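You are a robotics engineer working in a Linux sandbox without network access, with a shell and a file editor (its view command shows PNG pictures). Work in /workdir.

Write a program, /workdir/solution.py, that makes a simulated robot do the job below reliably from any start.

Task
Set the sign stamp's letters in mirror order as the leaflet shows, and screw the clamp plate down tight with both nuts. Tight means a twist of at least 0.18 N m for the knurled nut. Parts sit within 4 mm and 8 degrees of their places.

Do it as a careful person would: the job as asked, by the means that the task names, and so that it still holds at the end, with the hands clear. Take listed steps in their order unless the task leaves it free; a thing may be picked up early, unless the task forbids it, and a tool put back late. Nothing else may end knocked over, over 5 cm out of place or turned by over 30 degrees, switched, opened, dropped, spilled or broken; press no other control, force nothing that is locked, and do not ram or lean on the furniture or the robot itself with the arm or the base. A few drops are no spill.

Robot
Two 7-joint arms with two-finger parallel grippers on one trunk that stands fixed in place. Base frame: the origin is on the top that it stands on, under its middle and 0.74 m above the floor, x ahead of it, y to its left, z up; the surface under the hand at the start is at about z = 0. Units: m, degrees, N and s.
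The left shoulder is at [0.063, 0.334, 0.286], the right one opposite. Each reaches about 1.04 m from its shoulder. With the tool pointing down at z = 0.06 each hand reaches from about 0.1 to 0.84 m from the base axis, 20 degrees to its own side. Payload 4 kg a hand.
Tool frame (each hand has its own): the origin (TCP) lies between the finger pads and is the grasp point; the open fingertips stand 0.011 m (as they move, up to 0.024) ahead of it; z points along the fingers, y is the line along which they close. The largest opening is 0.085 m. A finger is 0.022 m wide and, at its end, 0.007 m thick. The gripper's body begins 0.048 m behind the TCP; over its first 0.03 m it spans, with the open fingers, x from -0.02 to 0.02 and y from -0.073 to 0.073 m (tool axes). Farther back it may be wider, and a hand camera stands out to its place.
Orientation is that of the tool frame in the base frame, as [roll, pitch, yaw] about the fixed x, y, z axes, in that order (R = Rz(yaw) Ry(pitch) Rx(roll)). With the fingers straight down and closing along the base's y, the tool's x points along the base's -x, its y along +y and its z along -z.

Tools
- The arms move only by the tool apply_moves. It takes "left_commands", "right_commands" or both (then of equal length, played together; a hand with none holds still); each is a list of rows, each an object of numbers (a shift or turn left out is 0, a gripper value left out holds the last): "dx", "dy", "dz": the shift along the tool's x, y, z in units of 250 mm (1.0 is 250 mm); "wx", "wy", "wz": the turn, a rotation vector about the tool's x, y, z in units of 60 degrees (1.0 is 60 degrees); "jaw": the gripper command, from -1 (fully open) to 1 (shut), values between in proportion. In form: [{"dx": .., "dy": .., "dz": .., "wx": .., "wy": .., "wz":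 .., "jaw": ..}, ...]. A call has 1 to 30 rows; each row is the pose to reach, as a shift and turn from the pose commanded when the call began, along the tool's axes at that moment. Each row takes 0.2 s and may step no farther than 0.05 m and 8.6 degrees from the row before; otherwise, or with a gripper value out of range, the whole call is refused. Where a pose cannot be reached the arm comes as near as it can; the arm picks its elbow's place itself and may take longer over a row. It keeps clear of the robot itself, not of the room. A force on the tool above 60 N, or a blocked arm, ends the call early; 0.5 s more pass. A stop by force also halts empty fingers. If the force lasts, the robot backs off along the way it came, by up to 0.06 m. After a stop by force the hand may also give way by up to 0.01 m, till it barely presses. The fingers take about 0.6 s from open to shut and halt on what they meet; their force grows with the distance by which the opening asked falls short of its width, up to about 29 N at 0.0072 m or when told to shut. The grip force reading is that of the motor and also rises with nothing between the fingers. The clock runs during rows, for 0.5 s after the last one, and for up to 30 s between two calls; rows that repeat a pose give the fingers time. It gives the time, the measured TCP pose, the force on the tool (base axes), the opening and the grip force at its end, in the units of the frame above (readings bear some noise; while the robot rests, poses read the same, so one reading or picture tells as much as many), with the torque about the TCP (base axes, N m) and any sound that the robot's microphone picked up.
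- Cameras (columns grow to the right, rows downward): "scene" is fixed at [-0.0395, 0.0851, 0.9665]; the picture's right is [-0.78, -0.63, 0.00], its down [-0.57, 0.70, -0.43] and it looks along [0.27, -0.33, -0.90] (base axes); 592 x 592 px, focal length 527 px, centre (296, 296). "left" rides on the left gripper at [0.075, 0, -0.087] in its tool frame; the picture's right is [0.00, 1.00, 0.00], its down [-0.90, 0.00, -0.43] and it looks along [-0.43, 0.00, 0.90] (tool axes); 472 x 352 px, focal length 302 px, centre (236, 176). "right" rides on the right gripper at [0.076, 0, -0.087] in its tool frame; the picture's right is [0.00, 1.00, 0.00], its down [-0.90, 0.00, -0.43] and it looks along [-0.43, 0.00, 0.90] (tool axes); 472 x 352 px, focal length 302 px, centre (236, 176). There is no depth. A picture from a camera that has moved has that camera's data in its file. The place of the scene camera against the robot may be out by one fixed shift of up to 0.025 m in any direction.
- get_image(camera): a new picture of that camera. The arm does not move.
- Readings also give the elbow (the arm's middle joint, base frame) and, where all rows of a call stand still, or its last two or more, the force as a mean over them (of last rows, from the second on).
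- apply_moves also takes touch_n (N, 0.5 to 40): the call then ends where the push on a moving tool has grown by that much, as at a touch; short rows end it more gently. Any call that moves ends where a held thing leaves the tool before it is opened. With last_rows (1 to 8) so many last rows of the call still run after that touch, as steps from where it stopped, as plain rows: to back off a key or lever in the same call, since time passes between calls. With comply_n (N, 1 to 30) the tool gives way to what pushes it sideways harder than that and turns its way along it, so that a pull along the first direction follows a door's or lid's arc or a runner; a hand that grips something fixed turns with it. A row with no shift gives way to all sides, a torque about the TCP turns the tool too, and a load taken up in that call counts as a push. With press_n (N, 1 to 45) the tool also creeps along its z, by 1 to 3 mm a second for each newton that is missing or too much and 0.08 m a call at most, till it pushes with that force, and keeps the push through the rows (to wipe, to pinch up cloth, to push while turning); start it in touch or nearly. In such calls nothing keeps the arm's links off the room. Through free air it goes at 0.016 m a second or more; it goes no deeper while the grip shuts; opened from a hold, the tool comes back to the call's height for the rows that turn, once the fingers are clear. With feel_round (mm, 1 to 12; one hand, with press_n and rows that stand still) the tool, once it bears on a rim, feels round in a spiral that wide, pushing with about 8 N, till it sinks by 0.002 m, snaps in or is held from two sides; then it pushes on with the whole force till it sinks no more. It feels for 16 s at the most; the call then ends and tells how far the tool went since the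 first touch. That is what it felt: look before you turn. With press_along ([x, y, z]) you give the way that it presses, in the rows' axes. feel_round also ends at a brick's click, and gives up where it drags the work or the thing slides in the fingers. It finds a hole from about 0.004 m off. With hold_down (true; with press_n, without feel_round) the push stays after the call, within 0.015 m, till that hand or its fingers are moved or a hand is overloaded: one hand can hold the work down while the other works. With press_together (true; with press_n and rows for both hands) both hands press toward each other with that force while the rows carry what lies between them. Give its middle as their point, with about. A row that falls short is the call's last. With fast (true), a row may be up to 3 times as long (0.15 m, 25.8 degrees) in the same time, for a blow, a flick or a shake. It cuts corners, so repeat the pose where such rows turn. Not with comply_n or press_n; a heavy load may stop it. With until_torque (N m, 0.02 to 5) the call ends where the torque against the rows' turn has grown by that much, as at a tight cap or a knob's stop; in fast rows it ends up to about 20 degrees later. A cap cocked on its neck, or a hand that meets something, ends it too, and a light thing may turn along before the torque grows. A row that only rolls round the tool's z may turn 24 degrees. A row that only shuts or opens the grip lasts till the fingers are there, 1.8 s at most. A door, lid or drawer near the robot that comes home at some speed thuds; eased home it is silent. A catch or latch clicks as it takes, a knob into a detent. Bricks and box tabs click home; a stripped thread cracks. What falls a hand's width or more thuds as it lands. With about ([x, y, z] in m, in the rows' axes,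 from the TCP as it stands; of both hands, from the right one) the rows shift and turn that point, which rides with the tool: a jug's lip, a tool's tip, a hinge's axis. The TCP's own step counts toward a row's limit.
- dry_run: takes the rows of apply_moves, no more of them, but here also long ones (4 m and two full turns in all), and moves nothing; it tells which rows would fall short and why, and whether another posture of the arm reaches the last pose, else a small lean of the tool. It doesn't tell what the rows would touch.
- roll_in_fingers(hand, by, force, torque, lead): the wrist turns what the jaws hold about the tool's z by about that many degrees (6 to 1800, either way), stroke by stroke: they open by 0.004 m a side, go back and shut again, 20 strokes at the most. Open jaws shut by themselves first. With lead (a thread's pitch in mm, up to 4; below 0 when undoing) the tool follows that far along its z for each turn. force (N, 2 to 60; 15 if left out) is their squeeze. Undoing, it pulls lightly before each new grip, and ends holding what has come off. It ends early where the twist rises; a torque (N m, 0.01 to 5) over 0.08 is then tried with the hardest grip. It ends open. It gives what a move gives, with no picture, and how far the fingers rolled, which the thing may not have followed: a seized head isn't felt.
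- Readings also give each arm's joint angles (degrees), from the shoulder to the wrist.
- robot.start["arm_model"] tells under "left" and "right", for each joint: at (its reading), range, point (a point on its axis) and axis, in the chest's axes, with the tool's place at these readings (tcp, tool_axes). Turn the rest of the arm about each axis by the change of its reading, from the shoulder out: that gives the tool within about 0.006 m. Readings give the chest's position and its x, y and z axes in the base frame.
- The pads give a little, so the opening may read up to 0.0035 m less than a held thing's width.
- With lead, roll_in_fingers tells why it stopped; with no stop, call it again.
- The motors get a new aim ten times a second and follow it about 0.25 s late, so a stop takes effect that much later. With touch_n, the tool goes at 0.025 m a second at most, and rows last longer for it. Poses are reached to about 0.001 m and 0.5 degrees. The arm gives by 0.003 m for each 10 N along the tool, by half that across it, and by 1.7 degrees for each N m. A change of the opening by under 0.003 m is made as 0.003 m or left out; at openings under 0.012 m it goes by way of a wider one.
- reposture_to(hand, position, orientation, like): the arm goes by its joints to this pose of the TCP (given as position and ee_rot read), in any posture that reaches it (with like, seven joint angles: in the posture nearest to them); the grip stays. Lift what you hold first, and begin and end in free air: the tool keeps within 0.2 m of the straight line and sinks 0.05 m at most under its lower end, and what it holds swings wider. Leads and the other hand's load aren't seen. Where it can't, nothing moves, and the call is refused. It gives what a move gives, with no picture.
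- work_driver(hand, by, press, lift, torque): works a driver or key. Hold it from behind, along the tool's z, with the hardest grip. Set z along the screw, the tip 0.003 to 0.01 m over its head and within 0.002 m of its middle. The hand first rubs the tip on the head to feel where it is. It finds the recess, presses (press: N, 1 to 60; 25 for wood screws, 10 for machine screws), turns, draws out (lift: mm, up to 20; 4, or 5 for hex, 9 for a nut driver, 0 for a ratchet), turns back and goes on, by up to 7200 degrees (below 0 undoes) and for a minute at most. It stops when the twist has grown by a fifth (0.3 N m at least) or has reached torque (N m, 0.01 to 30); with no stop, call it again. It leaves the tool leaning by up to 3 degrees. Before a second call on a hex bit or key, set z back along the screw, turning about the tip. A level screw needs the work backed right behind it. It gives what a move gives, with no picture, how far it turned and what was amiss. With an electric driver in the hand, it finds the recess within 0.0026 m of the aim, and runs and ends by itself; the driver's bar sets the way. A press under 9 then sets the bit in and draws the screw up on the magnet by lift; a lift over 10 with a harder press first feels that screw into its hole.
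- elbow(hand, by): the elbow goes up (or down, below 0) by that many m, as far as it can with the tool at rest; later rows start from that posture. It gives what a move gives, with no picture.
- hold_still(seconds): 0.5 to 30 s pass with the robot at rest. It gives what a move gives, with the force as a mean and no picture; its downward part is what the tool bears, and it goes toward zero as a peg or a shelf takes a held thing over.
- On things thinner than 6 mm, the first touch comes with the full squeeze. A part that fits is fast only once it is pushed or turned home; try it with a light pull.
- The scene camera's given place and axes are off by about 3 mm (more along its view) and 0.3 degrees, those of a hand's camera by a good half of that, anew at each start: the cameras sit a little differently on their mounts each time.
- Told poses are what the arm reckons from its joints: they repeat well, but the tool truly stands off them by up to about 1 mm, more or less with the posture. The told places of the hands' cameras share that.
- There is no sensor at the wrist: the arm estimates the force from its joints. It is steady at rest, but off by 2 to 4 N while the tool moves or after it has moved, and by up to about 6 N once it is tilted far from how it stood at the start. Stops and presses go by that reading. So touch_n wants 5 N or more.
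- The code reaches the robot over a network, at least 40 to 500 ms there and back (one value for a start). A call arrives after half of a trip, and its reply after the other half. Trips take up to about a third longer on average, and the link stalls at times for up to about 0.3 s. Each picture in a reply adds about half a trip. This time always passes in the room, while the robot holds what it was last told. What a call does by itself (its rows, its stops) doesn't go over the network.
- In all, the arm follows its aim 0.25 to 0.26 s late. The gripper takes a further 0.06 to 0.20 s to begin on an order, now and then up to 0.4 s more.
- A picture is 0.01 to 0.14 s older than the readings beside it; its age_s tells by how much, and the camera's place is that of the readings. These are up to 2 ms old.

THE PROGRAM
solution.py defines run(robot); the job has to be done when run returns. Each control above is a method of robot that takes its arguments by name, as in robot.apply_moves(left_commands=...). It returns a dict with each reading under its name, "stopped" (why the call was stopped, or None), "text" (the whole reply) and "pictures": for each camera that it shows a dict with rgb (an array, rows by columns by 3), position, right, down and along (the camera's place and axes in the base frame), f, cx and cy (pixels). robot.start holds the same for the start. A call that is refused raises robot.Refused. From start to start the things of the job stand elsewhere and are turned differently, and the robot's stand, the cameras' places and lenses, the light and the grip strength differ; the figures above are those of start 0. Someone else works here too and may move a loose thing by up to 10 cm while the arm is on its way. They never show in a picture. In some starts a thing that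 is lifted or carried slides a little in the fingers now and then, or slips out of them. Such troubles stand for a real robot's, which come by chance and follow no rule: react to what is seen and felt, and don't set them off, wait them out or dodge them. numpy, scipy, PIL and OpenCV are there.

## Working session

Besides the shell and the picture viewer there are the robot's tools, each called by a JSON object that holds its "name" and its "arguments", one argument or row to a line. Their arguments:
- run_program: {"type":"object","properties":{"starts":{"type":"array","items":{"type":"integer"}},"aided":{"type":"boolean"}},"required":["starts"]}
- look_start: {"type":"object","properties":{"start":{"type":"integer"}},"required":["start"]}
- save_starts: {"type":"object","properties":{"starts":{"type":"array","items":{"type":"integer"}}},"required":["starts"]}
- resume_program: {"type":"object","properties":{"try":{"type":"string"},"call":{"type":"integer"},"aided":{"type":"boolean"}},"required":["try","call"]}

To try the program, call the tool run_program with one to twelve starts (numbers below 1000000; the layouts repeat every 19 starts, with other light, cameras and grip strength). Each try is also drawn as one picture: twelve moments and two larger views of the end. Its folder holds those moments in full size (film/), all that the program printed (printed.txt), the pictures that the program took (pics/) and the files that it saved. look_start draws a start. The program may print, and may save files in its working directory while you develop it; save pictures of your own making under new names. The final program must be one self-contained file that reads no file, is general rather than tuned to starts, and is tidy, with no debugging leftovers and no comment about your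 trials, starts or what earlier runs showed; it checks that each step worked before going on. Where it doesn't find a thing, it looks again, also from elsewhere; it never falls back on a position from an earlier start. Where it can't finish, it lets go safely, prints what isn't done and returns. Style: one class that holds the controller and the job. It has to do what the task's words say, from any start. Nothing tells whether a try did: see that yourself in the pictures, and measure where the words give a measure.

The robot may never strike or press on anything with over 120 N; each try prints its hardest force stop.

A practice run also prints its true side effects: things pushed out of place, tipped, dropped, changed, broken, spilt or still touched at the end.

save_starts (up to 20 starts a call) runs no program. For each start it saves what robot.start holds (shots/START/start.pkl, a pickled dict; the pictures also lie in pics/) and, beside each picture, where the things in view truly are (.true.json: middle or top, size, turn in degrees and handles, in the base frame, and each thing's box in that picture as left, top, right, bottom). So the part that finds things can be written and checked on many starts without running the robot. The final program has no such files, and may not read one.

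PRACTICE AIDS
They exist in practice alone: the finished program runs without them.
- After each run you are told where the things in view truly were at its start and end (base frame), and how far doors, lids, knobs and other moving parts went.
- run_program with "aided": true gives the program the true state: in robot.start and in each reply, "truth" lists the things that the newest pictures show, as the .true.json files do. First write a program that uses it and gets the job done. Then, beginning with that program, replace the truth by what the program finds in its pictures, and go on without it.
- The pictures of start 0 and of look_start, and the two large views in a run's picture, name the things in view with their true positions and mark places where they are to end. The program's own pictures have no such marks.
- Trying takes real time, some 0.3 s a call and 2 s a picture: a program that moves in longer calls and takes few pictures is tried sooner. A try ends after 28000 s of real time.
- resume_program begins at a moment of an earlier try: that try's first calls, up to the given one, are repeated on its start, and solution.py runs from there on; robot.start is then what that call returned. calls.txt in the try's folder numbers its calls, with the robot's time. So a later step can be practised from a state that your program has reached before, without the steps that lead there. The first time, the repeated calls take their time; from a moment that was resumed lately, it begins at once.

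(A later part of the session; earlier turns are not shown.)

```bash
cd /workdir && ls && wc -l src/*.py && cat src/00_head.py src/10_control.py
```

```text
__pycache__
dev
pics
runs
shots
solution.py
src
src_ctx4
src_ctx5
start0
   202 src/00_head.py
   116 src/10_control.py
   243 src/20_plan.py
   212 src/30_look.py
   239 src/35_find.py
   197 src/37_track.py
   246 src/40_grasp.py
   366 src/50_job.py
  1821 total
"""Sets the letters of a sign stamp in mirror order and screws the clamp plate down with both nuts.

Lengths are in metres and angles in degrees. A pose is a 4 x 4 matrix. The frame of a part has its
origin in the middle of its underside; on the bed and on a stamp, x runs along the row of letters
and y towards their heads.
"""
import collections
import contextlib
import itertools
from types import SimpleNamespace

import cv2
import numpy as np
from numpy.linalg import inv, norm
from scipy import ndimage
from scipy.spatial.transform import Rotation


def turn(axis, degrees):
    """Poses that turn about the x, y or z axis."""
    angle = np.radians(np.asarray(degrees, float))
    i, j = {"x": (1, 2), "y": (2, 0), "z": (0, 1)}[axis]
    pose = np.tile(np.eye(4), angle.shape + (1, 1))
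    pose[..., i, i] = pose[..., j, j] = np.cos(angle)
    pose[..., j, i], pose[..., i, j] = np.sin(angle), -np.sin(angle)
    return pose


def shift(x=0.0, y=0.0, z=0.0):
    pose = np.eye(4)
    pose[:3, 3] = x, y, z
    return pose


def flat(x, y, yaw, z=0.0):
    return shift(x, y, z) @ turn("z", yaw)


def from_vector(vector):
    """The pose with this shift and this rotation vector."""
    pose = shift(*vector[:3])
    pose[:3, :3] = Rotation.from_rotvec(np.radians(vector[3:])).as_matrix()
    return pose


def to_vector(pose):
    spin = np.degrees(Rotation.from_matrix(pose[..., :3, :3]).as_rotvec())
    return np.concatenate([pose[..., :3, 3], spin], axis=-1)


def carry(pose, points):
    """Points given in the frame of a pose (or of many), told in the frame around it."""
    return np.asarray(points, float) @ np.swapaxes(pose[..., :3, :3], -1, -2) + pose[..., None, :3, 3]


def yaw_of(pose):
    return np.degrees(np.arctan2(pose[1, 0], pose[0, 0]))


def lean_of(pose):
    """How far the z axis stands off the vertical."""
    return np.degrees(np.arccos(np.clip(pose[2, 2], -1, 1)))


def apart(first, second):
    """The level distance between two poses."""
    return norm(first[:2, 3] - second[:2, 3])


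def wrap(degrees):
    return (degrees + 180) % 360 - 180


def unit(vector):
    return vector / (norm(vector) + 1e-12)


def level(distance, degrees):
    """The spread, in six freedoms, of a thing that can only slide and turn on a level top."""
    return [distance, distance, 0, 0, 0, degrees]


def oblong(length, width, y=0.0):
    return np.array([(-1, -1), (1, -1), (1, 1), (-1, 1)]) * [length / 2, width / 2] + [0, y]


def circle(radius, count):
    return radius * turn("z", np.arange(count) * 360 / count)[:, :2, 0]


def corners_of(boxes):
    return np.array([carry(pose, np.array(list(itertools.product((-1, 1), repeat=3))) * half) for pose, half in boxes])


def box(x, y, z):
    """A box from its three spans, as its pose and its half sizes."""
    spans = np.array([x, y, z], float)
    return shift(*spans.mean(axis=1)), abs(spans[:, 1] - spans[:, 0]) / 2


# What the leaflet shows, from left to right as seen from above; the upper row comes first.
ROWS = ((0.021, ("G", "N", "I", "R", "P", "S")), (-0.021, ("daisy", "R", "I", "A", "F", "daisy")))
SAME_UPSIDE_DOWN = ("I", "N", "daisy")

# The parts.
STAMP_WIDTH, STAMP_DEPTH, STAMP_BODY, STAMP_TOP = 0.0196, 0.022, 0.035, 0.037
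FOOT_DEPTH, FOOT_TOP = 0.030, 0.007
BED_LENGTH, BED_WIDTH, BED_TOP = 0.244, 0.090, 0.0184
POCKET_LENGTH, POCKET_WIDTH, POCKET_FLOOR = 0.1214, 0.031, 0.012
ROW_GAP = 0.0018  # the room beside a stamp that is lowered into its row
STUD_X, STUD_TOP = 0.100, 0.037
PLATE_LENGTH, PLATE_WIDTH, PLATE_THICK = 0.232, 0.082, 0.006
WINDOW_LENGTH, WINDOW_WIDTH = 0.126, 0.024
PLATE_ON_REST, PLATE_ON_BED = 0.014, POCKET_FLOOR + FOOT_TOP
NUT_RADIUS, NUT_THICK, NUT_BORE, KNURL = 0.013, 0.010, 0.0036, 45.0
NUT_SEAT = PLATE_ON_BED + PLATE_THICK
LEAFLET_WIDTH, LEAFLET_LENGTH, LEAFLET_LEAN, WALL_BEHIND = 0.42, 0.33, 25.0, 0.185


def block(length, width, bottom, top, x=0.0, y=0.0):
    return box((x - length / 2, x + length / 2), (y - width / 2, y + width / 2), (bottom, top))


SOLIDS = {
    "stamp": [block(STAMP_WIDTH, FOOT_DEPTH, 0, FOOT_TOP), block(STAMP_WIDTH, STAMP_DEPTH, 0, STAMP_TOP)],
    "nut": [(turn("z", a) @ shift(z=NUT_THICK / 2), np.array([0.012, 0.005, NUT_THICK / 2])) for a in (0, 45, 90, 135)],
    "bed": [block(BED_LENGTH, BED_WIDTH, 0, BED_TOP)] + [block(0.006, 0.006, 0, STUD_TOP, x) for x in (-STUD_X, STUD_X)],
    "plate": [block(PLATE_LENGTH, PLATE_WIDTH, 0, PLATE_THICK)],
    "rest": [block(0.012, 0.09, 0, PLATE_ON_REST, x) for x in (-0.078, 0.078)] + [block(0.168, 0.014, 0, PLATE_ON_REST)],
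    "leaflet": [(turn("x", -LEAFLET_LEAN) @ shift(0, 0.04, LEAFLET_LENGTH / 2),
                 np.array([LEAFLET_WIDTH / 2 + 0.04, 0.04, LEAFLET_LENGTH / 2])),
                box((-1, 1), (WALL_BEHIND, WALL_BEHIND + 0.3), (0, 1.5))],
}

OPAQUE = {
    "stamp": [block(STAMP_WIDTH, FOOT_DEPTH, 0, FOOT_TOP), block(STAMP_WIDTH, STAMP_DEPTH, 0, STAMP_BODY)],
    "nut": [(pose, half - 0.0005) for pose, half in SOLIDS["nut"]],
    "plate": [block(PLATE_LENGTH, width, 0, PLATE_THICK, 0, y) for width, y in ((0.008, -0.037), (0.018, 0), (0.008, 0.037))]
    + [block(0.053, PLATE_WIDTH, 0, PLATE_THICK, x) for x in (-0.0895, 0.0895)],
}
GLYPH_BOX = block(0.016, 0.018, STAMP_BODY, STAMP_TOP)
MIDDLE = {"stamp": 0.018, "nut": NUT_THICK / 2, "plate": PLATE_THICK / 2}

# The ways in which a small part can lie, each with the turn about the vertical after which it looks the same.
LIES = {"stamp": [(np.eye(4), 180), (turn("y", 90), 360), (turn("x", 98), 360), (turn("x", 180), 180)],
        "nut": [(np.eye(4), 1), (turn("x", 90), 180)]}

# The axes along which a small part can be gripped, each with the height on the part at which it is gripped.
AXES = {"stamp": [((1, 0, 0), 0.029), ((0, 1, 0), 0.029), ((0, 0, 1), STAMP_TOP / 2)],
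        "nut": [((x, y, 0), NUT_THICK / 2) for x, y in circle(1, 12)[:6]]}

# How the large parts are sought: the height of the map, the colours that speak for them, and weighted oblongs (length, width, y).
PATTERNS = {
    "bed": (BED_TOP, {"bright": 1, "dark": 0.4}, [(2, BED_LENGTH, BED_WIDTH, 0), (-1, BED_LENGTH + 0.036, BED_WIDTH + 0.03, 0)]),
    "plate": (PLATE_ON_REST + PLATE_THICK, {"dark": 1, "bright": 0.3},
              [(2, PLATE_LENGTH, PLATE_WIDTH, 0), (-1, PLATE_LENGTH + 0.036, PLATE_WIDTH + 0.03, 0)]
              + [(-2, WINDOW_LENGTH, WINDOW_WIDTH, y) for y, _ in ROWS]),
    "leaflet": (0.0, {"paper": 1}, [(2, LEAFLET_WIDTH, 0.016, 0.008), (-1, LEAFLET_WIDTH + 0.04, 0.036, -0.002)]),
}

# The outlines of the raised glyphs as seen from above, as x, y pairs in tenths of a millimetre.
GLYPHS = {
    "A": ["-20 89 -79 -89 -45 -89 -31 -44 31 -44 45 -89 79 -89 20 89",
          "22 -16 -22 -16 0 55"],
    "F": ["-65 89 -65 60 28 60 28 5 -62 5 -62 -24 28 -24 28 -89 64 -89 64 89"],
    "G": ["12 88 -22 89 -44 82 -64 68 -74 46 -44 36 -36 50 -22 58 6 60 28 50 41 32 46 0 42 -26 26 -51 6 -60 -22 -58 "
          "-46 -45 -46 -24 -9 -24 -9 4 -80 4 -79 -60 -58 -76 -28 -88 2 -90 34 -82 56 -66 73 -38 79 -4 76 26 66 54 52 71 "
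          "36 82"],
    "I": ["-18 -89 18 -89 18 89 -18 89"],
    "N": ["-75 -89 -38 -89 43 40 43 -89 75 -89 75 89 38 89 -43 -40 -43 89 -75 89"],
    "P": ["-58 76 -72 56 -75 28 -68 4 -56 -12 -34 -24 -10 -27 35 -27 35 -89 70 -89 70 89 -16 89 -40 85",
          "35 60 35 3 -16 3 -33 15 -38 33 -31 51 -12 60"],
    "R": ["78 89 -20 89 -46 82 -62 68 -70 46 -68 20 -54 -4 -34 -17 -77 -89 -38 -89 2 -22 43 -22 43 -89 78 -89",
          "-30 50 -16 59 43 59 43 8 -16 9 -30 20 -34 35"],
    "S": ["-44 82 -62 64 -66 46 -36 42 -20 59 8 62 26 57 33 44 22 29 -36 11 -56 2 -70 -14 -74 -34 -69 -62 -50 -80 "
          "-18 -89 26 -88 54 -76 67 -61 74 -42 44 -36 28 -55 2 -62 -20 -59 -38 -48 -39 -34 -22 -20 28 -6 56 8 67 30 "
          "66 54 56 70 38 83 10 89 -14 89"],
    "daisy": ["50 -29 69 -22 79 0 69 22 50 29 54 48 40 68 15 71 0 58 -15 71 -40 68 -54 48 -50 29 -69 22 -79 0 -69 -22 "
              "-50 -29 -54 -48 -40 -68 -15 -71 0 -58 15 -71 40 -68 54 -48"],
}
PATCH_STEP = 0.0009  # the size of a pixel in the small pictures by which glyphs are told apart
SHARP = 0.0009  # the size of a pixel on a thing, under which a picture is good enough to take the thing by

# The robot.
SIDE = {"left": 1.0, "right": -1.0}
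SHOULDER = {hand: np.array([0.06, 0.33 * side, 0.286]) for hand, side in SIDE.items()}
UPPER_ARM, FOREARM, WRIST_TO_TCP, FULL_OPENING = 0.4208, 0.3143, 0.3095, 0.085
WRIST_REACH, ROLL_RANGE = (0.252, 0.722), 176.0
MAST_BOX = box((-0.09, 0.073), (-0.025, 0.025), (0.06, 0.096))
MAST_RODS = [((0, 0, -0.03), (0, 0, 0.02), 0.05), ((0, 0, 0.02), (0, 0, 0.1), 0.033), ((0, 0, 0.1), (-0.185, 0, 0.7), 0.02)]
DOWN = turn("x", 180)  # the tool points down, with its camera on the +x side
CRUISE, TALLEST = 0.34, 0.3  # the TCP's height in unknown air, and that of the tallest thing on the table
UPRIGHT = 0.309  # the wrist's distance from the arm's base at which, at that height, the upper arm stands upright
HOVER = {"stamp": 0.06, "nut": 0.07, "plate": 0.1}  # how far back a hand stands to look at a thing before taking it
NUT_OPENING, STROKE = 0.035, 112.5  # the opening between strokes on a nut, and the turn of one stroke
PAD = 0.012  # how far the middle of the pads lies ahead of the TCP
TOUCH = 6.0  # the push, in N, that counts as a touch
LOOKOUTS = ((-72, 0.22), (-45, 0.36), (-15, 0.36), (25, 0.28), (75, 0.18))  # bearings, outwards from ahead, and distances from an arm's base

# The map of free air.
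MAP_CORNER, MAP_SHAPE, MAP_CELL = np.array([-0.2, -0.75, 0.0]), (80, 120, 32), 0.0125
MAP_POINTS = MAP_CORNER + (np.moveaxis(np.indices(MAP_SHAPE), 0, -1) + 0.5) * MAP_CELL


class SignStamp:
    """Drives both arms, finds the parts with the hand cameras and does the job."""

    def __init__(self, robot):
        self.robot = robot
        self.state = robot.start
        self.random, self.numbers = np.random.default_rng(0), itertools.count()
        self.aim = {hand: self.tool(hand) for hand in SIDE}  # the poses last commanded, from which rows count
        self.doubt = {hand: 1.0 for hand in SIDE}  # the share of the next miss that is put down to an error in the aim
        self.mount = {hand: np.eye(4) for hand in SIDE}  # from each camera's told pose to its true one
        self.table_tint = {}
        self.outlines, self.bank = {}, None
        self.things = []  # each has a kind, a pose and a state: loose, stray (lying anyhow), held, set (in a slot), fixed or gone
        self.bed = self.plate = self.leaflet = None
        self.slots = list(self.places())
        self.held = {hand: None for hand in SIDE}
        self.spill = None  # where a thing went missing, till that place has been looked at
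        self.wary = False  # whether a thing has ever gone missing, so that parts may lie anyhow
        self.unchecked = False  # whether the bed is due for an inspection
        self.seen_free = np.zeros(MAP_SHAPE, bool)
        self.explained = np.zeros(MAP_SHAPE[:2], bool)
        self.roomy = [shoulder[:2] + point for shoulder in SHOULDER.values() for point in circle(0.08, 8)]
        self.clutter = None
        self.parked, self.calibrated = set(), set()
        self.barred = []  # hovers that turned out to be of no use
        self.misses = []  # places at which a thing could not be taken
        self.latest = None  # the picture taken since the last move, if any

    # ---------------------------------------------------------------- control

    def tool(self, hand):
        pose = shift(*self.state[hand + "_position"])
        pose[:3, :3] = Rotation.from_euler("xyz", self.state[hand + "_ee_rot"], degrees=True).as_matrix()
        return pose

    def opening(self, hand):
        return self.state[hand + "_gripper_width"]

    def rows(self, hand, poses):
        """Tool poses as the robot's rows, with turns that run on smoothly past half a circle."""
        steps = to_vector(inv(self.aim[hand]) @ np.asarray(poses))
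        for before, spin in zip(steps[:, 3:], steps[1:, 3:]):
            other_way = spin * (1 - 360 / max(norm(spin), 1e-6))
            if norm(other_way - before) < norm(spin - before):
                spin[:] = other_way
        steps /= [0.25] * 3 + [60] * 3
        return [dict(zip(("dx", "dy", "dz", "wx", "wy", "wz"), step.tolist())) for step in steps]

    def play(self, hand, poses, opening=None, **options):
        """Runs the tool through poses; gives the reason if it did not get to the last."""
        self.parked.discard(hand)
        self.latest = None
        for first in range(0, len(poses), 30):
            part = poses[first:first + 30]
            rows = self.rows(hand, part)
            if opening is not None:
                rows = [dict(row, jaw=float(np.clip(1 - 2 * opening / FULL_OPENING, -1, 1))) for row in rows]
            self.state = self.robot.apply_moves(**{hand + "_commands": rows}, **options)
            reason = self.state["stopped"] or next((key for key in self.state if "out of reach" in key), None)
            self.note_aim(hand, part[-1], reason or "press_n" in options, len(part) > 1 and not options and opening != 0)
            if reason:
                return reason
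        return None

    def note_aim(self, hand, goal, astray, in_air):
        """Keeps the commanded pose after a move. It is taken from the readings after a stop, and drawn towards them in free air."""
        miss, share = to_vector(inv(goal) @ self.tool(hand)), 0.0
        if astray or norm(miss[:3]) > 0.006 or norm(miss[3:]) > 3:
            share = self.doubt[hand] = 1.0
        elif in_air:
            share, self.doubt[hand] = self.doubt[hand], max(self.doubt[hand] / 2, 0.3)
        self.aim[hand] = goal @ from_vector(miss * share)

    @staticmethod
    def line(start, goal, stride):
        vector = to_vector(inv(start) @ goal)
        count = int(max(norm(vector[:3]) / stride, norm(vector[3:]) / 7)) + 1
        return np.array([start @ from_vector(vector * (k + 1) / count) for k in range(count)])

    def straight(self, hand, goal, stride=0.025, **options):
        return self.play(hand, self.line(self.aim[hand], goal, stride), **options)

    def lift(self, hand, height, **options):
        return self.straight(hand, shift(z=height) @ self.aim[hand], **options)

    def set_jaw(self, hand, opening):
        self.play(hand, [self.aim[hand]], opening)

    def can_follow(self, hand, poses):
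        """Asks the robot whether its arm gets through these poses."""
        picks = np.unique(np.linspace(0, len(poses) - 1, 30).round().astype(int))
        try:
            reply = self.robot.dry_run(**{hand + "_commands": self.rows(hand, np.asarray(poses)[picks])})
        except self.robot.Refused:
            return False
        return not any("fall short" in key for key in reply)

    def reposture(self, hand, pose):
        """Goes by the joints to a pose where the tool stands already, with the elbow straight up."""
        orientation = Rotation.from_matrix(pose[:3, :3]).as_euler("xyz", degrees=True)
        try:
            self.state = self.robot.reposture_to(hand=hand, position=pose[:3, 3].tolist(), orientation=orientation.tolist(),
                                                 like=self.joints_for(hand, pose).tolist())
        except self.robot.Refused:
            return False
        self.note_aim(hand, pose, True, False)
        return not self.state["stopped"]

    def raise_elbow(self, hand, allowed):
        """Puts the elbow up again if it has strayed sideways by more than allowed."""
        bearing = self.to_polar(hand, self.tool(hand))[0]
        if abs((self.state[hand + "_elbow"] - SHOULDER[hand]) @ turn("z", bearing)[:3, 1]) > allowed:
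            with contextlib.suppress(self.robot.Refused):
                self.state = self.robot.elbow(hand=hand, by=0.3)
```

```bash
cd /workdir && cat src/50_job.py
```

```text
    # ---------------------------------------------------------------- checking the bed

    def measure_bed(self, view):
        """Finds the bed in a picture, near where it stood or else anywhere; gives whether it did."""
        others = self.opaque(self.known(state=("held", "stray", "loose")))
        pose, support, count = self.fit([view], self.bed, self.bed.pose, level(0.002, 1), others=others)
        if support < 0.85:
            found, bar = self.best_place(view, "bed")[1], support + 0.08
            found = found @ turn("z", 180 * (abs(wrap(yaw_of(found) - yaw_of(self.bed.pose))) > 90))
            for guess, x, y in itertools.product((self.bed.pose, found), (0, -0.005, 0.005), (0, -0.005, 0.005)):
                other = self.fit([view], self.bed, guess @ shift(x, y), level(0.003, 2), (6, 4, 2, 1.5), others)
                if other[1] > max(bar, support) and other[2] > max(0.6 * count * (guess is not found), 80):
                    pose, support, count = other
        self.last = support, count
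        if support > 0.55 and count > 40:
            self.bed.pose = pose
        return support > 0.55 and count > 40

    def sits(self, views, part):
        """Whether pictures show a set part in its slot, or None if they show too little of it. A nut may stand high on its stud."""
        place, is_nut = self.pose_of(part), part.kind == "nut"
        others = self.opaque([other for other in self.known(state=("set", "stray", "loose")) if other is not part])
        top = carry(place, np.c_[circle(0.008, 8), np.full(8, 2 * MIDDLE[part.kind] + 0.001)])
        showing = [view for view in views if self.in_sight(view, top, others).all()]
        guesses, reaches = [place @ shift(z=rise) for rise in ((0, 0.005) if is_nut or len(views) > 1 else (0,))], (6, 4, 2, 1.5)
        if part.glyph:
            guesses = [guess @ shift(x) for guess in guesses for x in np.arange(-3, 6) * 0.001]
            guesses = [max(guesses, key=lambda guess: sum(self.likeness(view, part.glyph, guess) for view in showing))]
            reaches = (3, 2, 1.5)
        spread = [0.002, 0.001, 0.002 if len(views) > 1 else 0.0005, 1.5, 1.5, 2]
        pose, support, count = max((self.fit(views, part, guess, spread, reaches, others) for guess in guesses), key=lambda fit: fit[1])
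        like = max((self.likeness(view, part.glyph, pose) for view in showing), default=0) if part.glyph else 1
        off = to_vector(inv(place) @ pose)
        self.trace("sits", part.kind, part.glyph, len(views), len(showing), support, count, like, (off * [1e3, 1e3, 1e3, 1, 1, 1]).round(1))
        if count < 25 or not (showing or part.kind == "plate"):
            return None
        if is_nut and off[2] > 0.002 and len(views) > 1:
            part.tight = False
        return bool(support > 0.5 and like > 0.6 and np.all(abs(off) < [0.0055, 0.003, 0.01 if is_nut else 0.003, 5, 5, 6]))

    def check_set(self, hand, part, slot):
        """Notes a part that was let go as set in a slot, and looks whether it sits there. After a nut, both nuts are due to be tried."""
        part.state, part.slot = "set", slot
        for nut in self.known("nut", ("set",)):
            nut.tight = False
        view = self.look(hand)
        last_stamp = part.kind == "stamp" and not self.open_slots("stamp")
        self.unchecked |= not (self.measure_bed(view) and self.sits([view], part)) or last_stamp

    def inspect(self):
        """Looks over the bed from several sides; what is not in its slot is struck off, to be sought and set again."""
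        covered = self.known("plate", ("set",))
        doubted, views = [part for part in self.known(state=("set",)) if not (covered and part.kind == "stamp")], []
        verdicts = [None] * len(doubted)
        for hand in itertools.islice(self.overlook(self.bed.pose), 4):
            view, before = self.look(hand), self.bed.pose
            if self.measure_bed(view):
                for earlier in views:
                    earlier.told = self.bed.pose @ inv(before) @ earlier.told
                views.append(view)
                for k, part in enumerate(doubted if len(views) > 1 else ()):
                    verdict = verdicts[k] or self.sits(views[-2:], part)
                    verdicts[k] = verdicts[k] if verdict is None else verdict
            if len(views) == 3 or (len(views) == 2 and all(verdicts)):
                break
        if not views:
            self.search(lambda: self.latest is not None and self.measure_bed(self.latest), "the type bed")
            return
        for part, verdict in zip(doubted, verdicts):
            if verdict is False:
                self.unset(part)
        self.unchecked = False

    def unset(self, part):
        """Strikes off a part that is not in its slot; the stamps after it in its row have to come out too."""
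        x, y, _ = part.slot.place[:3, 3]
        for later in self.known("stamp", ("set",)):
            if part.kind == "stamp" and later.slot.place[1, 3] == y and later.slot.place[0, 3] > x:
                later.pose, later.state = self.pose_of(later), "loose"
        self.forget(part)

    # ---------------------------------------------------------------- setting the parts

    def bring(self, hand, place, height, aside=(0, 0)):
        """Carries the load to just above its place on the bed, and measures both from there."""
        load = self.held[hand]
        for _ in range(4):
            goal = self.bed.pose @ place @ inv(load.grip)
            arrived = self.travel(hand, self.bed.pose @ shift(*aside, height) @ place @ inv(load.grip), onward=goal)
            if not self.holds(hand):
                return False
            if arrived:
                view = self.look(hand)
                if not self.measure_grip(view, hand):
                    return False
                if not self.measure_bed(view):
                    self.unchecked = True
                    return False
                if self.alike(self.bed.pose @ place @ inv(load.grip), goal):
                    return self.holds(hand)
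        return False

    def hold_at(self, hand, place, height, **options):
        """Takes the load, if it is still there, straight to a height over a place on the bed."""
        if self.holds(hand):
            self.straight(hand, shift(z=height) @ self.bed.pose @ place @ inv(self.held[hand].grip), **options)

    def height_over(self, hand, place):
        return (inv(self.bed.pose @ place) @ self.pose_of(self.held[hand]))[2, 3]

    def feel_in(self, hand, width):
        """Feels round with the load, which bears on a rim, till it sinks."""
        self.play(hand, [self.aim[hand]] * 2, press_n=8.0, feel_round=width)

    def seat_stamp(self, hand, slot):
        """Lowers the held stamp into its row beside the last one, slides it up to that, and lets go."""
        stamp = self.held[hand]
        for stray in (0, 0.0007, -0.0007):
            place = shift(slot.slide + stray) @ slot.place
            if not self.bring(hand, place, 0.052):
                return False
            if stray:
                self.close_row(hand, slot)
            self.hold_at(hand, place, 0.012 if stray else 0.042, stride=0.005)
            if 0.0025 < self.lower(hand, self.bed.pose @ place) < 0.021 and self.holds(hand):
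                self.feel_in(hand, 2)
            if not self.holds(hand):
                return False
            above = self.height_over(hand, place)
            if above < 0.0025:
                along = (inv(self.pose_of(stamp)) @ self.bed.pose @ slot.place)[0, 3] * (slot.slide > 0)
                slide = self.bed.pose[:3, 0] * along + [0, 0, max(0.0004 - above, 0)]
                self.straight(hand, shift(*slide) @ self.tool(hand), stride=0.001, touch_n=TOUCH)
                return self.holds(hand)
            self.lift(hand, 0.052 - above, stride=0.01)
            if not self.holds(hand):
                return False
        return False

    def close_row(self, hand, slot):
        """Pushes the stamps of a row together with the held one, whose foot stays above the rim."""
        touching = shift(slot.slide - ROW_GAP) @ slot.place
        self.hold_at(hand, shift(0.01) @ touching, 0.052)
        self.hold_at(hand, shift(0.01) @ touching, 0.012, stride=0.004, touch_n=TOUCH)
        self.hold_at(hand, touching, 0.012, stride=0.002, touch_n=TOUCH)

    def wriggle(self, hand, place, heights, width, rows):
        """Takes the load from one height over a place to another in spirals, so that its edges find their way.

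        Gives whether it got there without meeting a push.
        """
        count, grip = np.arange(1, rows + 1), self.held[hand].grip
        radii = width * (1 - abs(count % 48 / 24 - 1))
        points = np.c_[radii[:, None] * turn("z", 45 * count)[:, :2, 0], np.linspace(*heights, rows)]
        poses = np.array([self.bed.pose @ place @ shift(*point) @ inv(grip) for point in points])
        return not self.play(hand, poses, touch_n=TOUCH + 3)

    def seat_plate(self, hand, slot):
        """Lowers the held plate over the stamps and then over the studs; it has to stay level, or it wedges."""
        stamps, studs = POCKET_FLOOR + STAMP_BODY - PLATE_ON_BED, STUD_TOP - PLATE_ON_BED
        heights = (stamps + 0.003, stamps - 0.002, studs + 0.0015, studs - 0.0035, studs - 0.007)
        for width in (0.0013, 0.0018, 0.0023):
            tool = inv(self.bed.pose) @ self.tool(hand)
            lookout = 0.045 * np.sign(self.held[hand].grip[0, 0]), np.copysign(0.07, tool[1, 3])  # the camera over the bed's end
            if not self.bring(hand, slot.place, 0.075, lookout):
                return False
            self.hold_at(hand, slot.place, 0.065)
            self.hold_at(hand, slot.place, heights[0], stride=0.008)
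            legs = zip(zip(heights, heights[1:]), (width, width / 2, width, width / 2), (72, 24, 120, 24))
            if all(self.holds(hand) and self.wriggle(hand, slot.place, *leg) for leg in legs) and self.holds(hand):
                above = self.lower(hand, self.bed.pose @ slot.place)
                if min(above, self.lowest_finger(self.tool(hand), PLATE_WIDTH) - BED_TOP) < 0.0025:
                    return self.holds(hand)
            if self.holds(hand):
                self.wriggle(hand, slot.place, (self.height_over(hand, slot.place) + 0.002, heights[0] + 0.005), 0.001, 48)
            self.hold_at(hand, slot.place, 0.075, stride=0.01)
            if not self.holds(hand):
                return False
        return False

    def seat_nut(self, hand, slot):
        """Sets the held nut on its stud and starts it on the thread."""
        nut = self.held[hand]
        place = slot.place @ turn("z", yaw_of(inv(self.bed.pose) @ self.station(hand, slot) @ turn("z", -60) @ nut.grip))
        for _ in range(3):
            if not self.bring(hand, place, 0.045):
                return False
            self.hold_at(hand, place, 0.018, stride=0.008)
            if self.holds(hand) and self.lower(hand, self.bed.pose @ place, -0.004) > 0.009 and self.holds(hand):
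                self.feel_in(hand, 3)
            if not self.holds(hand):
                return False
            off = (inv(self.bed.pose @ place) @ self.pose_of(nut))[:3, 3]
            self.trace("nut at", off)
            if off[2] < 0.009 and norm(off[:2]) < 0.006:
                self.roll(hand, self.aim[hand] @ turn("z", 120), press_n=5.0)
                return self.holds(hand)
            self.lift(hand, 0.04, stride=0.01)
            if not self.holds(hand):
                return False
        return False

    def station(self, hand, slot):
        """The tool's pose half way through a stroke on a nut, rolled so that the hand has the most room."""
        balls, on_bed = self.hand_balls(NUT_OPENING), [self.bed, *self.known(state=("set",))]
        over = self.bed.pose @ slot.place @ shift(z=0.003 + self.fingertip(2 * NUT_RADIUS)) @ DOWN
        polar, options = self.to_polar(hand, over), []
        for polar[3] in (0, 30, -30, 60, -60, 90, -90):
            pose = self.from_polar(hand, polar)[0]
            options.append((self.gaps(hand, pose @ turn("z", np.linspace(-80, 80, 9)), balls, on_bed).min().clip(max=0.015), pose))
        return max(options, key=lambda option: option[0])[1]

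    def roll(self, hand, pose, opening=None, **options):
        """Goes to a pose that differs mostly by a roll: all else is made good first, since a pure roll may go faster."""
        angle = yaw_of(inv(self.aim[hand]) @ pose)
        rest = angle - np.clip(angle, -6, 6)
        poses = [*self.line(self.aim[hand], pose @ turn("z", -rest), 0.008),
                 *pose @ turn("z", np.linspace(-rest, 0, int(np.ceil(abs(rest) / 22)) + 1)[1:])]
        return self.play(hand, poses, opening, **options)

    def stroke(self, hand, start):
        """Grips the nut on its stud, turns it by one stroke and lets go; gives the widths between the pads before and after."""
        self.roll(hand, start, NUT_OPENING)
        self.play(hand, [start, start], 0.0)
        before = self.opening(hand)
        if abs(before - 2 * NUT_RADIUS) < 0.005:
            self.roll(hand, start @ turn("z", STROKE), until_torque=0.9)
        after = self.opening(hand)
        self.set_jaw(hand, NUT_OPENING)
        return before, after

    def tighten(self, hand, station):
        """Turns a nut till it stands fast and the pads, at their full squeeze, ride up over its knurls; gives whether they did.

        That takes about twice the twist that is asked for. A stroke begins on the flats where the last one ended,
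        and its length brings the pads onto a ridge if the nut does not follow.
        """
        angle, rises = -STROKE / 2, 0
        for count in range(28):
            before, after = self.stroke(hand, station @ turn("z", angle))
            self.trace("stroke", count, angle, before * 1e3, after * 1e3, ((self.tool(hand) - station)[:3, 3] * 1e3).round(1), self.state[hand + "_joint angles"][2])
            rises += after - before > 0.0009
            if rises == 2 or abs(after - 2 * NUT_RADIUS) > 0.005:
                break
            angle += STROKE + KNURL / 4 * (after > 2 * NUT_RADIUS - 0.0014)
            angle = (angle + (STROKE + KNURL) / 2) % KNURL - (STROKE + KNURL) / 2
        return rises == 2

    def turn_down(self, nut):
        """Goes down over a nut that sits on its stud, and tightens it."""
        hand, slot = nut.hand, nut.slot
        self.count_try(slot)
        grasp = self.station(hand, slot) @ turn("z", -STROKE / 2)
        if self.travel(hand, shift(z=HOVER["nut"]) @ grasp, NUT_OPENING + 0.006, grasp) and self.measure_bed(self.look(hand)):
            station = self.station(hand, slot)
            grasp = station @ turn("z", -STROKE / 2)
            self.straight(hand, shift(z=0.03) @ grasp)
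            self.straight(hand, grasp, stride=0.004, touch_n=TOUCH + 2)
            nut.tight = norm(self.tool(hand)[:3, 3] - grasp[:3, 3]) < 0.003 and self.tighten(hand, station)
            self.lift(hand, HOVER["nut"], stride=0.015)
        self.unchecked |= not nut.tight or (not self.open_slots() and all(nut.tight for nut in self.known("nut", ("set",))))

    # ---------------------------------------------------------------- the job

    @staticmethod
    def places():
        """The slots on the bed in the order in which they are filled. The stamps of a row, but for the last, are slid together."""
        for y, glyphs in ROWS:
            for index, glyph in enumerate(glyphs):
                slide = ROW_GAP * (index < len(glyphs) - 1)
                place = shift((index + 0.5) * STAMP_WIDTH - POCKET_LENGTH / 2 + ROW_GAP - slide, y, POCKET_FLOOR)
                name = f"the {glyph} stamp of the {'upper' if y > 0 else 'lower'} row"
                yield SimpleNamespace(kind="stamp", glyph=glyph, name=name, place=place, slide=slide, tries=0)
        yield SimpleNamespace(kind="plate", glyph=None, name="the clamp plate", place=shift(z=PLATE_ON_BED), tries=0)
        for x, side in ((-STUD_X, "left"), (STUD_X, "right")):
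            yield SimpleNamespace(kind="nut", glyph=None, name=f"the {side} nut", place=shift(x, 0, NUT_SEAT), tries=0)

    def open_slots(self, kind=None):
        taken = [part.slot for part in self.known(state=("set",))]
        return [slot for slot in self.slots if kind in (None, slot.kind) and not any(slot is one for one in taken)]

    @staticmethod
    def count_try(slot):
        slot.tries += 1
        if slot.tries > 8:
            raise RuntimeError(f"{slot.name} does not go home")

    def in_the_way(self):
        """The things that have to be put down properly before the job goes on; those that can be taken come first."""
        strays = self.known(state=("stray",)) + [thing for thing in self.known() if thing.kind != "plate" and thing.pose[2, 3] > 0.005]
        free = [thing for thing in strays if any(self.ways(thing))]
        beside = [thing for thing in self.known() if thing.kind != "plate" and any(apart(thing.pose, stray.pose) < 0.06 for stray in strays)]
        return free or [thing for thing in beside if any(self.ways(thing))] or strays

    def fill(self, slot):
        """Takes the next step towards getting a part into a slot."""
        self.search(lambda: self.known(slot.kind, glyph=slot.glyph) or self.in_the_way(), slot.name)
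        things = self.known(slot.kind, glyph=slot.glyph)
        if slot.kind == "plate" and things and abs(wrap(yaw_of(self.plate.pose) - yaw_of(self.bed.pose))) > 90:
            self.plate.pose = self.plate.pose @ turn("z", 180)
        way = self.go_for(things, slot)
        if way is None:
            return
        self.count_try(slot)
        seat = {"stamp": self.seat_stamp, "plate": self.seat_plate, "nut": self.seat_nut}[slot.kind]
        if way.direct and seat(way.hand, slot):
            self.let_go(way.hand, 0.01 if slot.kind == "nut" else 0.007)
            self.check_set(way.hand, way.thing, slot)
        elif self.holds(way.hand):
            self.put_aside(way.hand, slot)

    def step(self):
        """Does the first thing that is still to be done; gives whether there was any."""
        slack, open_slots = [nut for nut in self.known("nut", ("set",)) if not nut.tight], self.open_slots()
        if self.spill is not None:
            self.look_round()
        elif self.unchecked:
            self.inspect()
        elif strays := self.in_the_way():
            if way := self.go_for(strays):
                self.unchecked |= apart(way.grasp, self.bed.pose) < 0.13
                self.put_aside(way.hand)
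        elif slack:
            self.turn_down(max(slack, key=lambda nut: nut.slot.place[0, 3]))
        elif open_slots:
            self.fill(open_slots[0])
        else:
            return False
        return True

    def do_job(self):
        self.get_ready()
        if all(self.step() for _ in range(200)):
            raise RuntimeError("too much went wrong")

    def withdraw(self):
        """Puts down what a hand still holds, and takes both hands clear of the work."""
        for hand in SIDE:
            with contextlib.suppress(RuntimeError, self.robot.Refused):
                if self.holds(hand):
                    self.put_aside(hand)
            with contextlib.suppress(self.robot.Refused):
                if self.holds(hand):
                    self.lift(hand, -self.tool(hand)[2, 3], stride=0.004, touch_n=TOUCH)
                    self.let_go(hand)
                if hand not in self.parked:
                    self.park(hand)

    def run(self):
        try:
            self.do_job()
        except (RuntimeError, self.robot.Refused) as trouble:
            undone = [f"{slot.name} is not in place" for slot in self.open_slots()]
            undone += [f"{nut.slot.name} is not tight" for nut in self.known("nut", ("set",)) if not nut.tight]
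            print(f"Not done, since {trouble}: {'; '.join(undone) or 'the last check is missing'}.")
        else:
            print("Done: the letters are set, the plate is on and both nuts are tight.")
        self.withdraw()

    def trace(self, *words):
        pass


def run(robot):
    SignStamp(robot).run()
```

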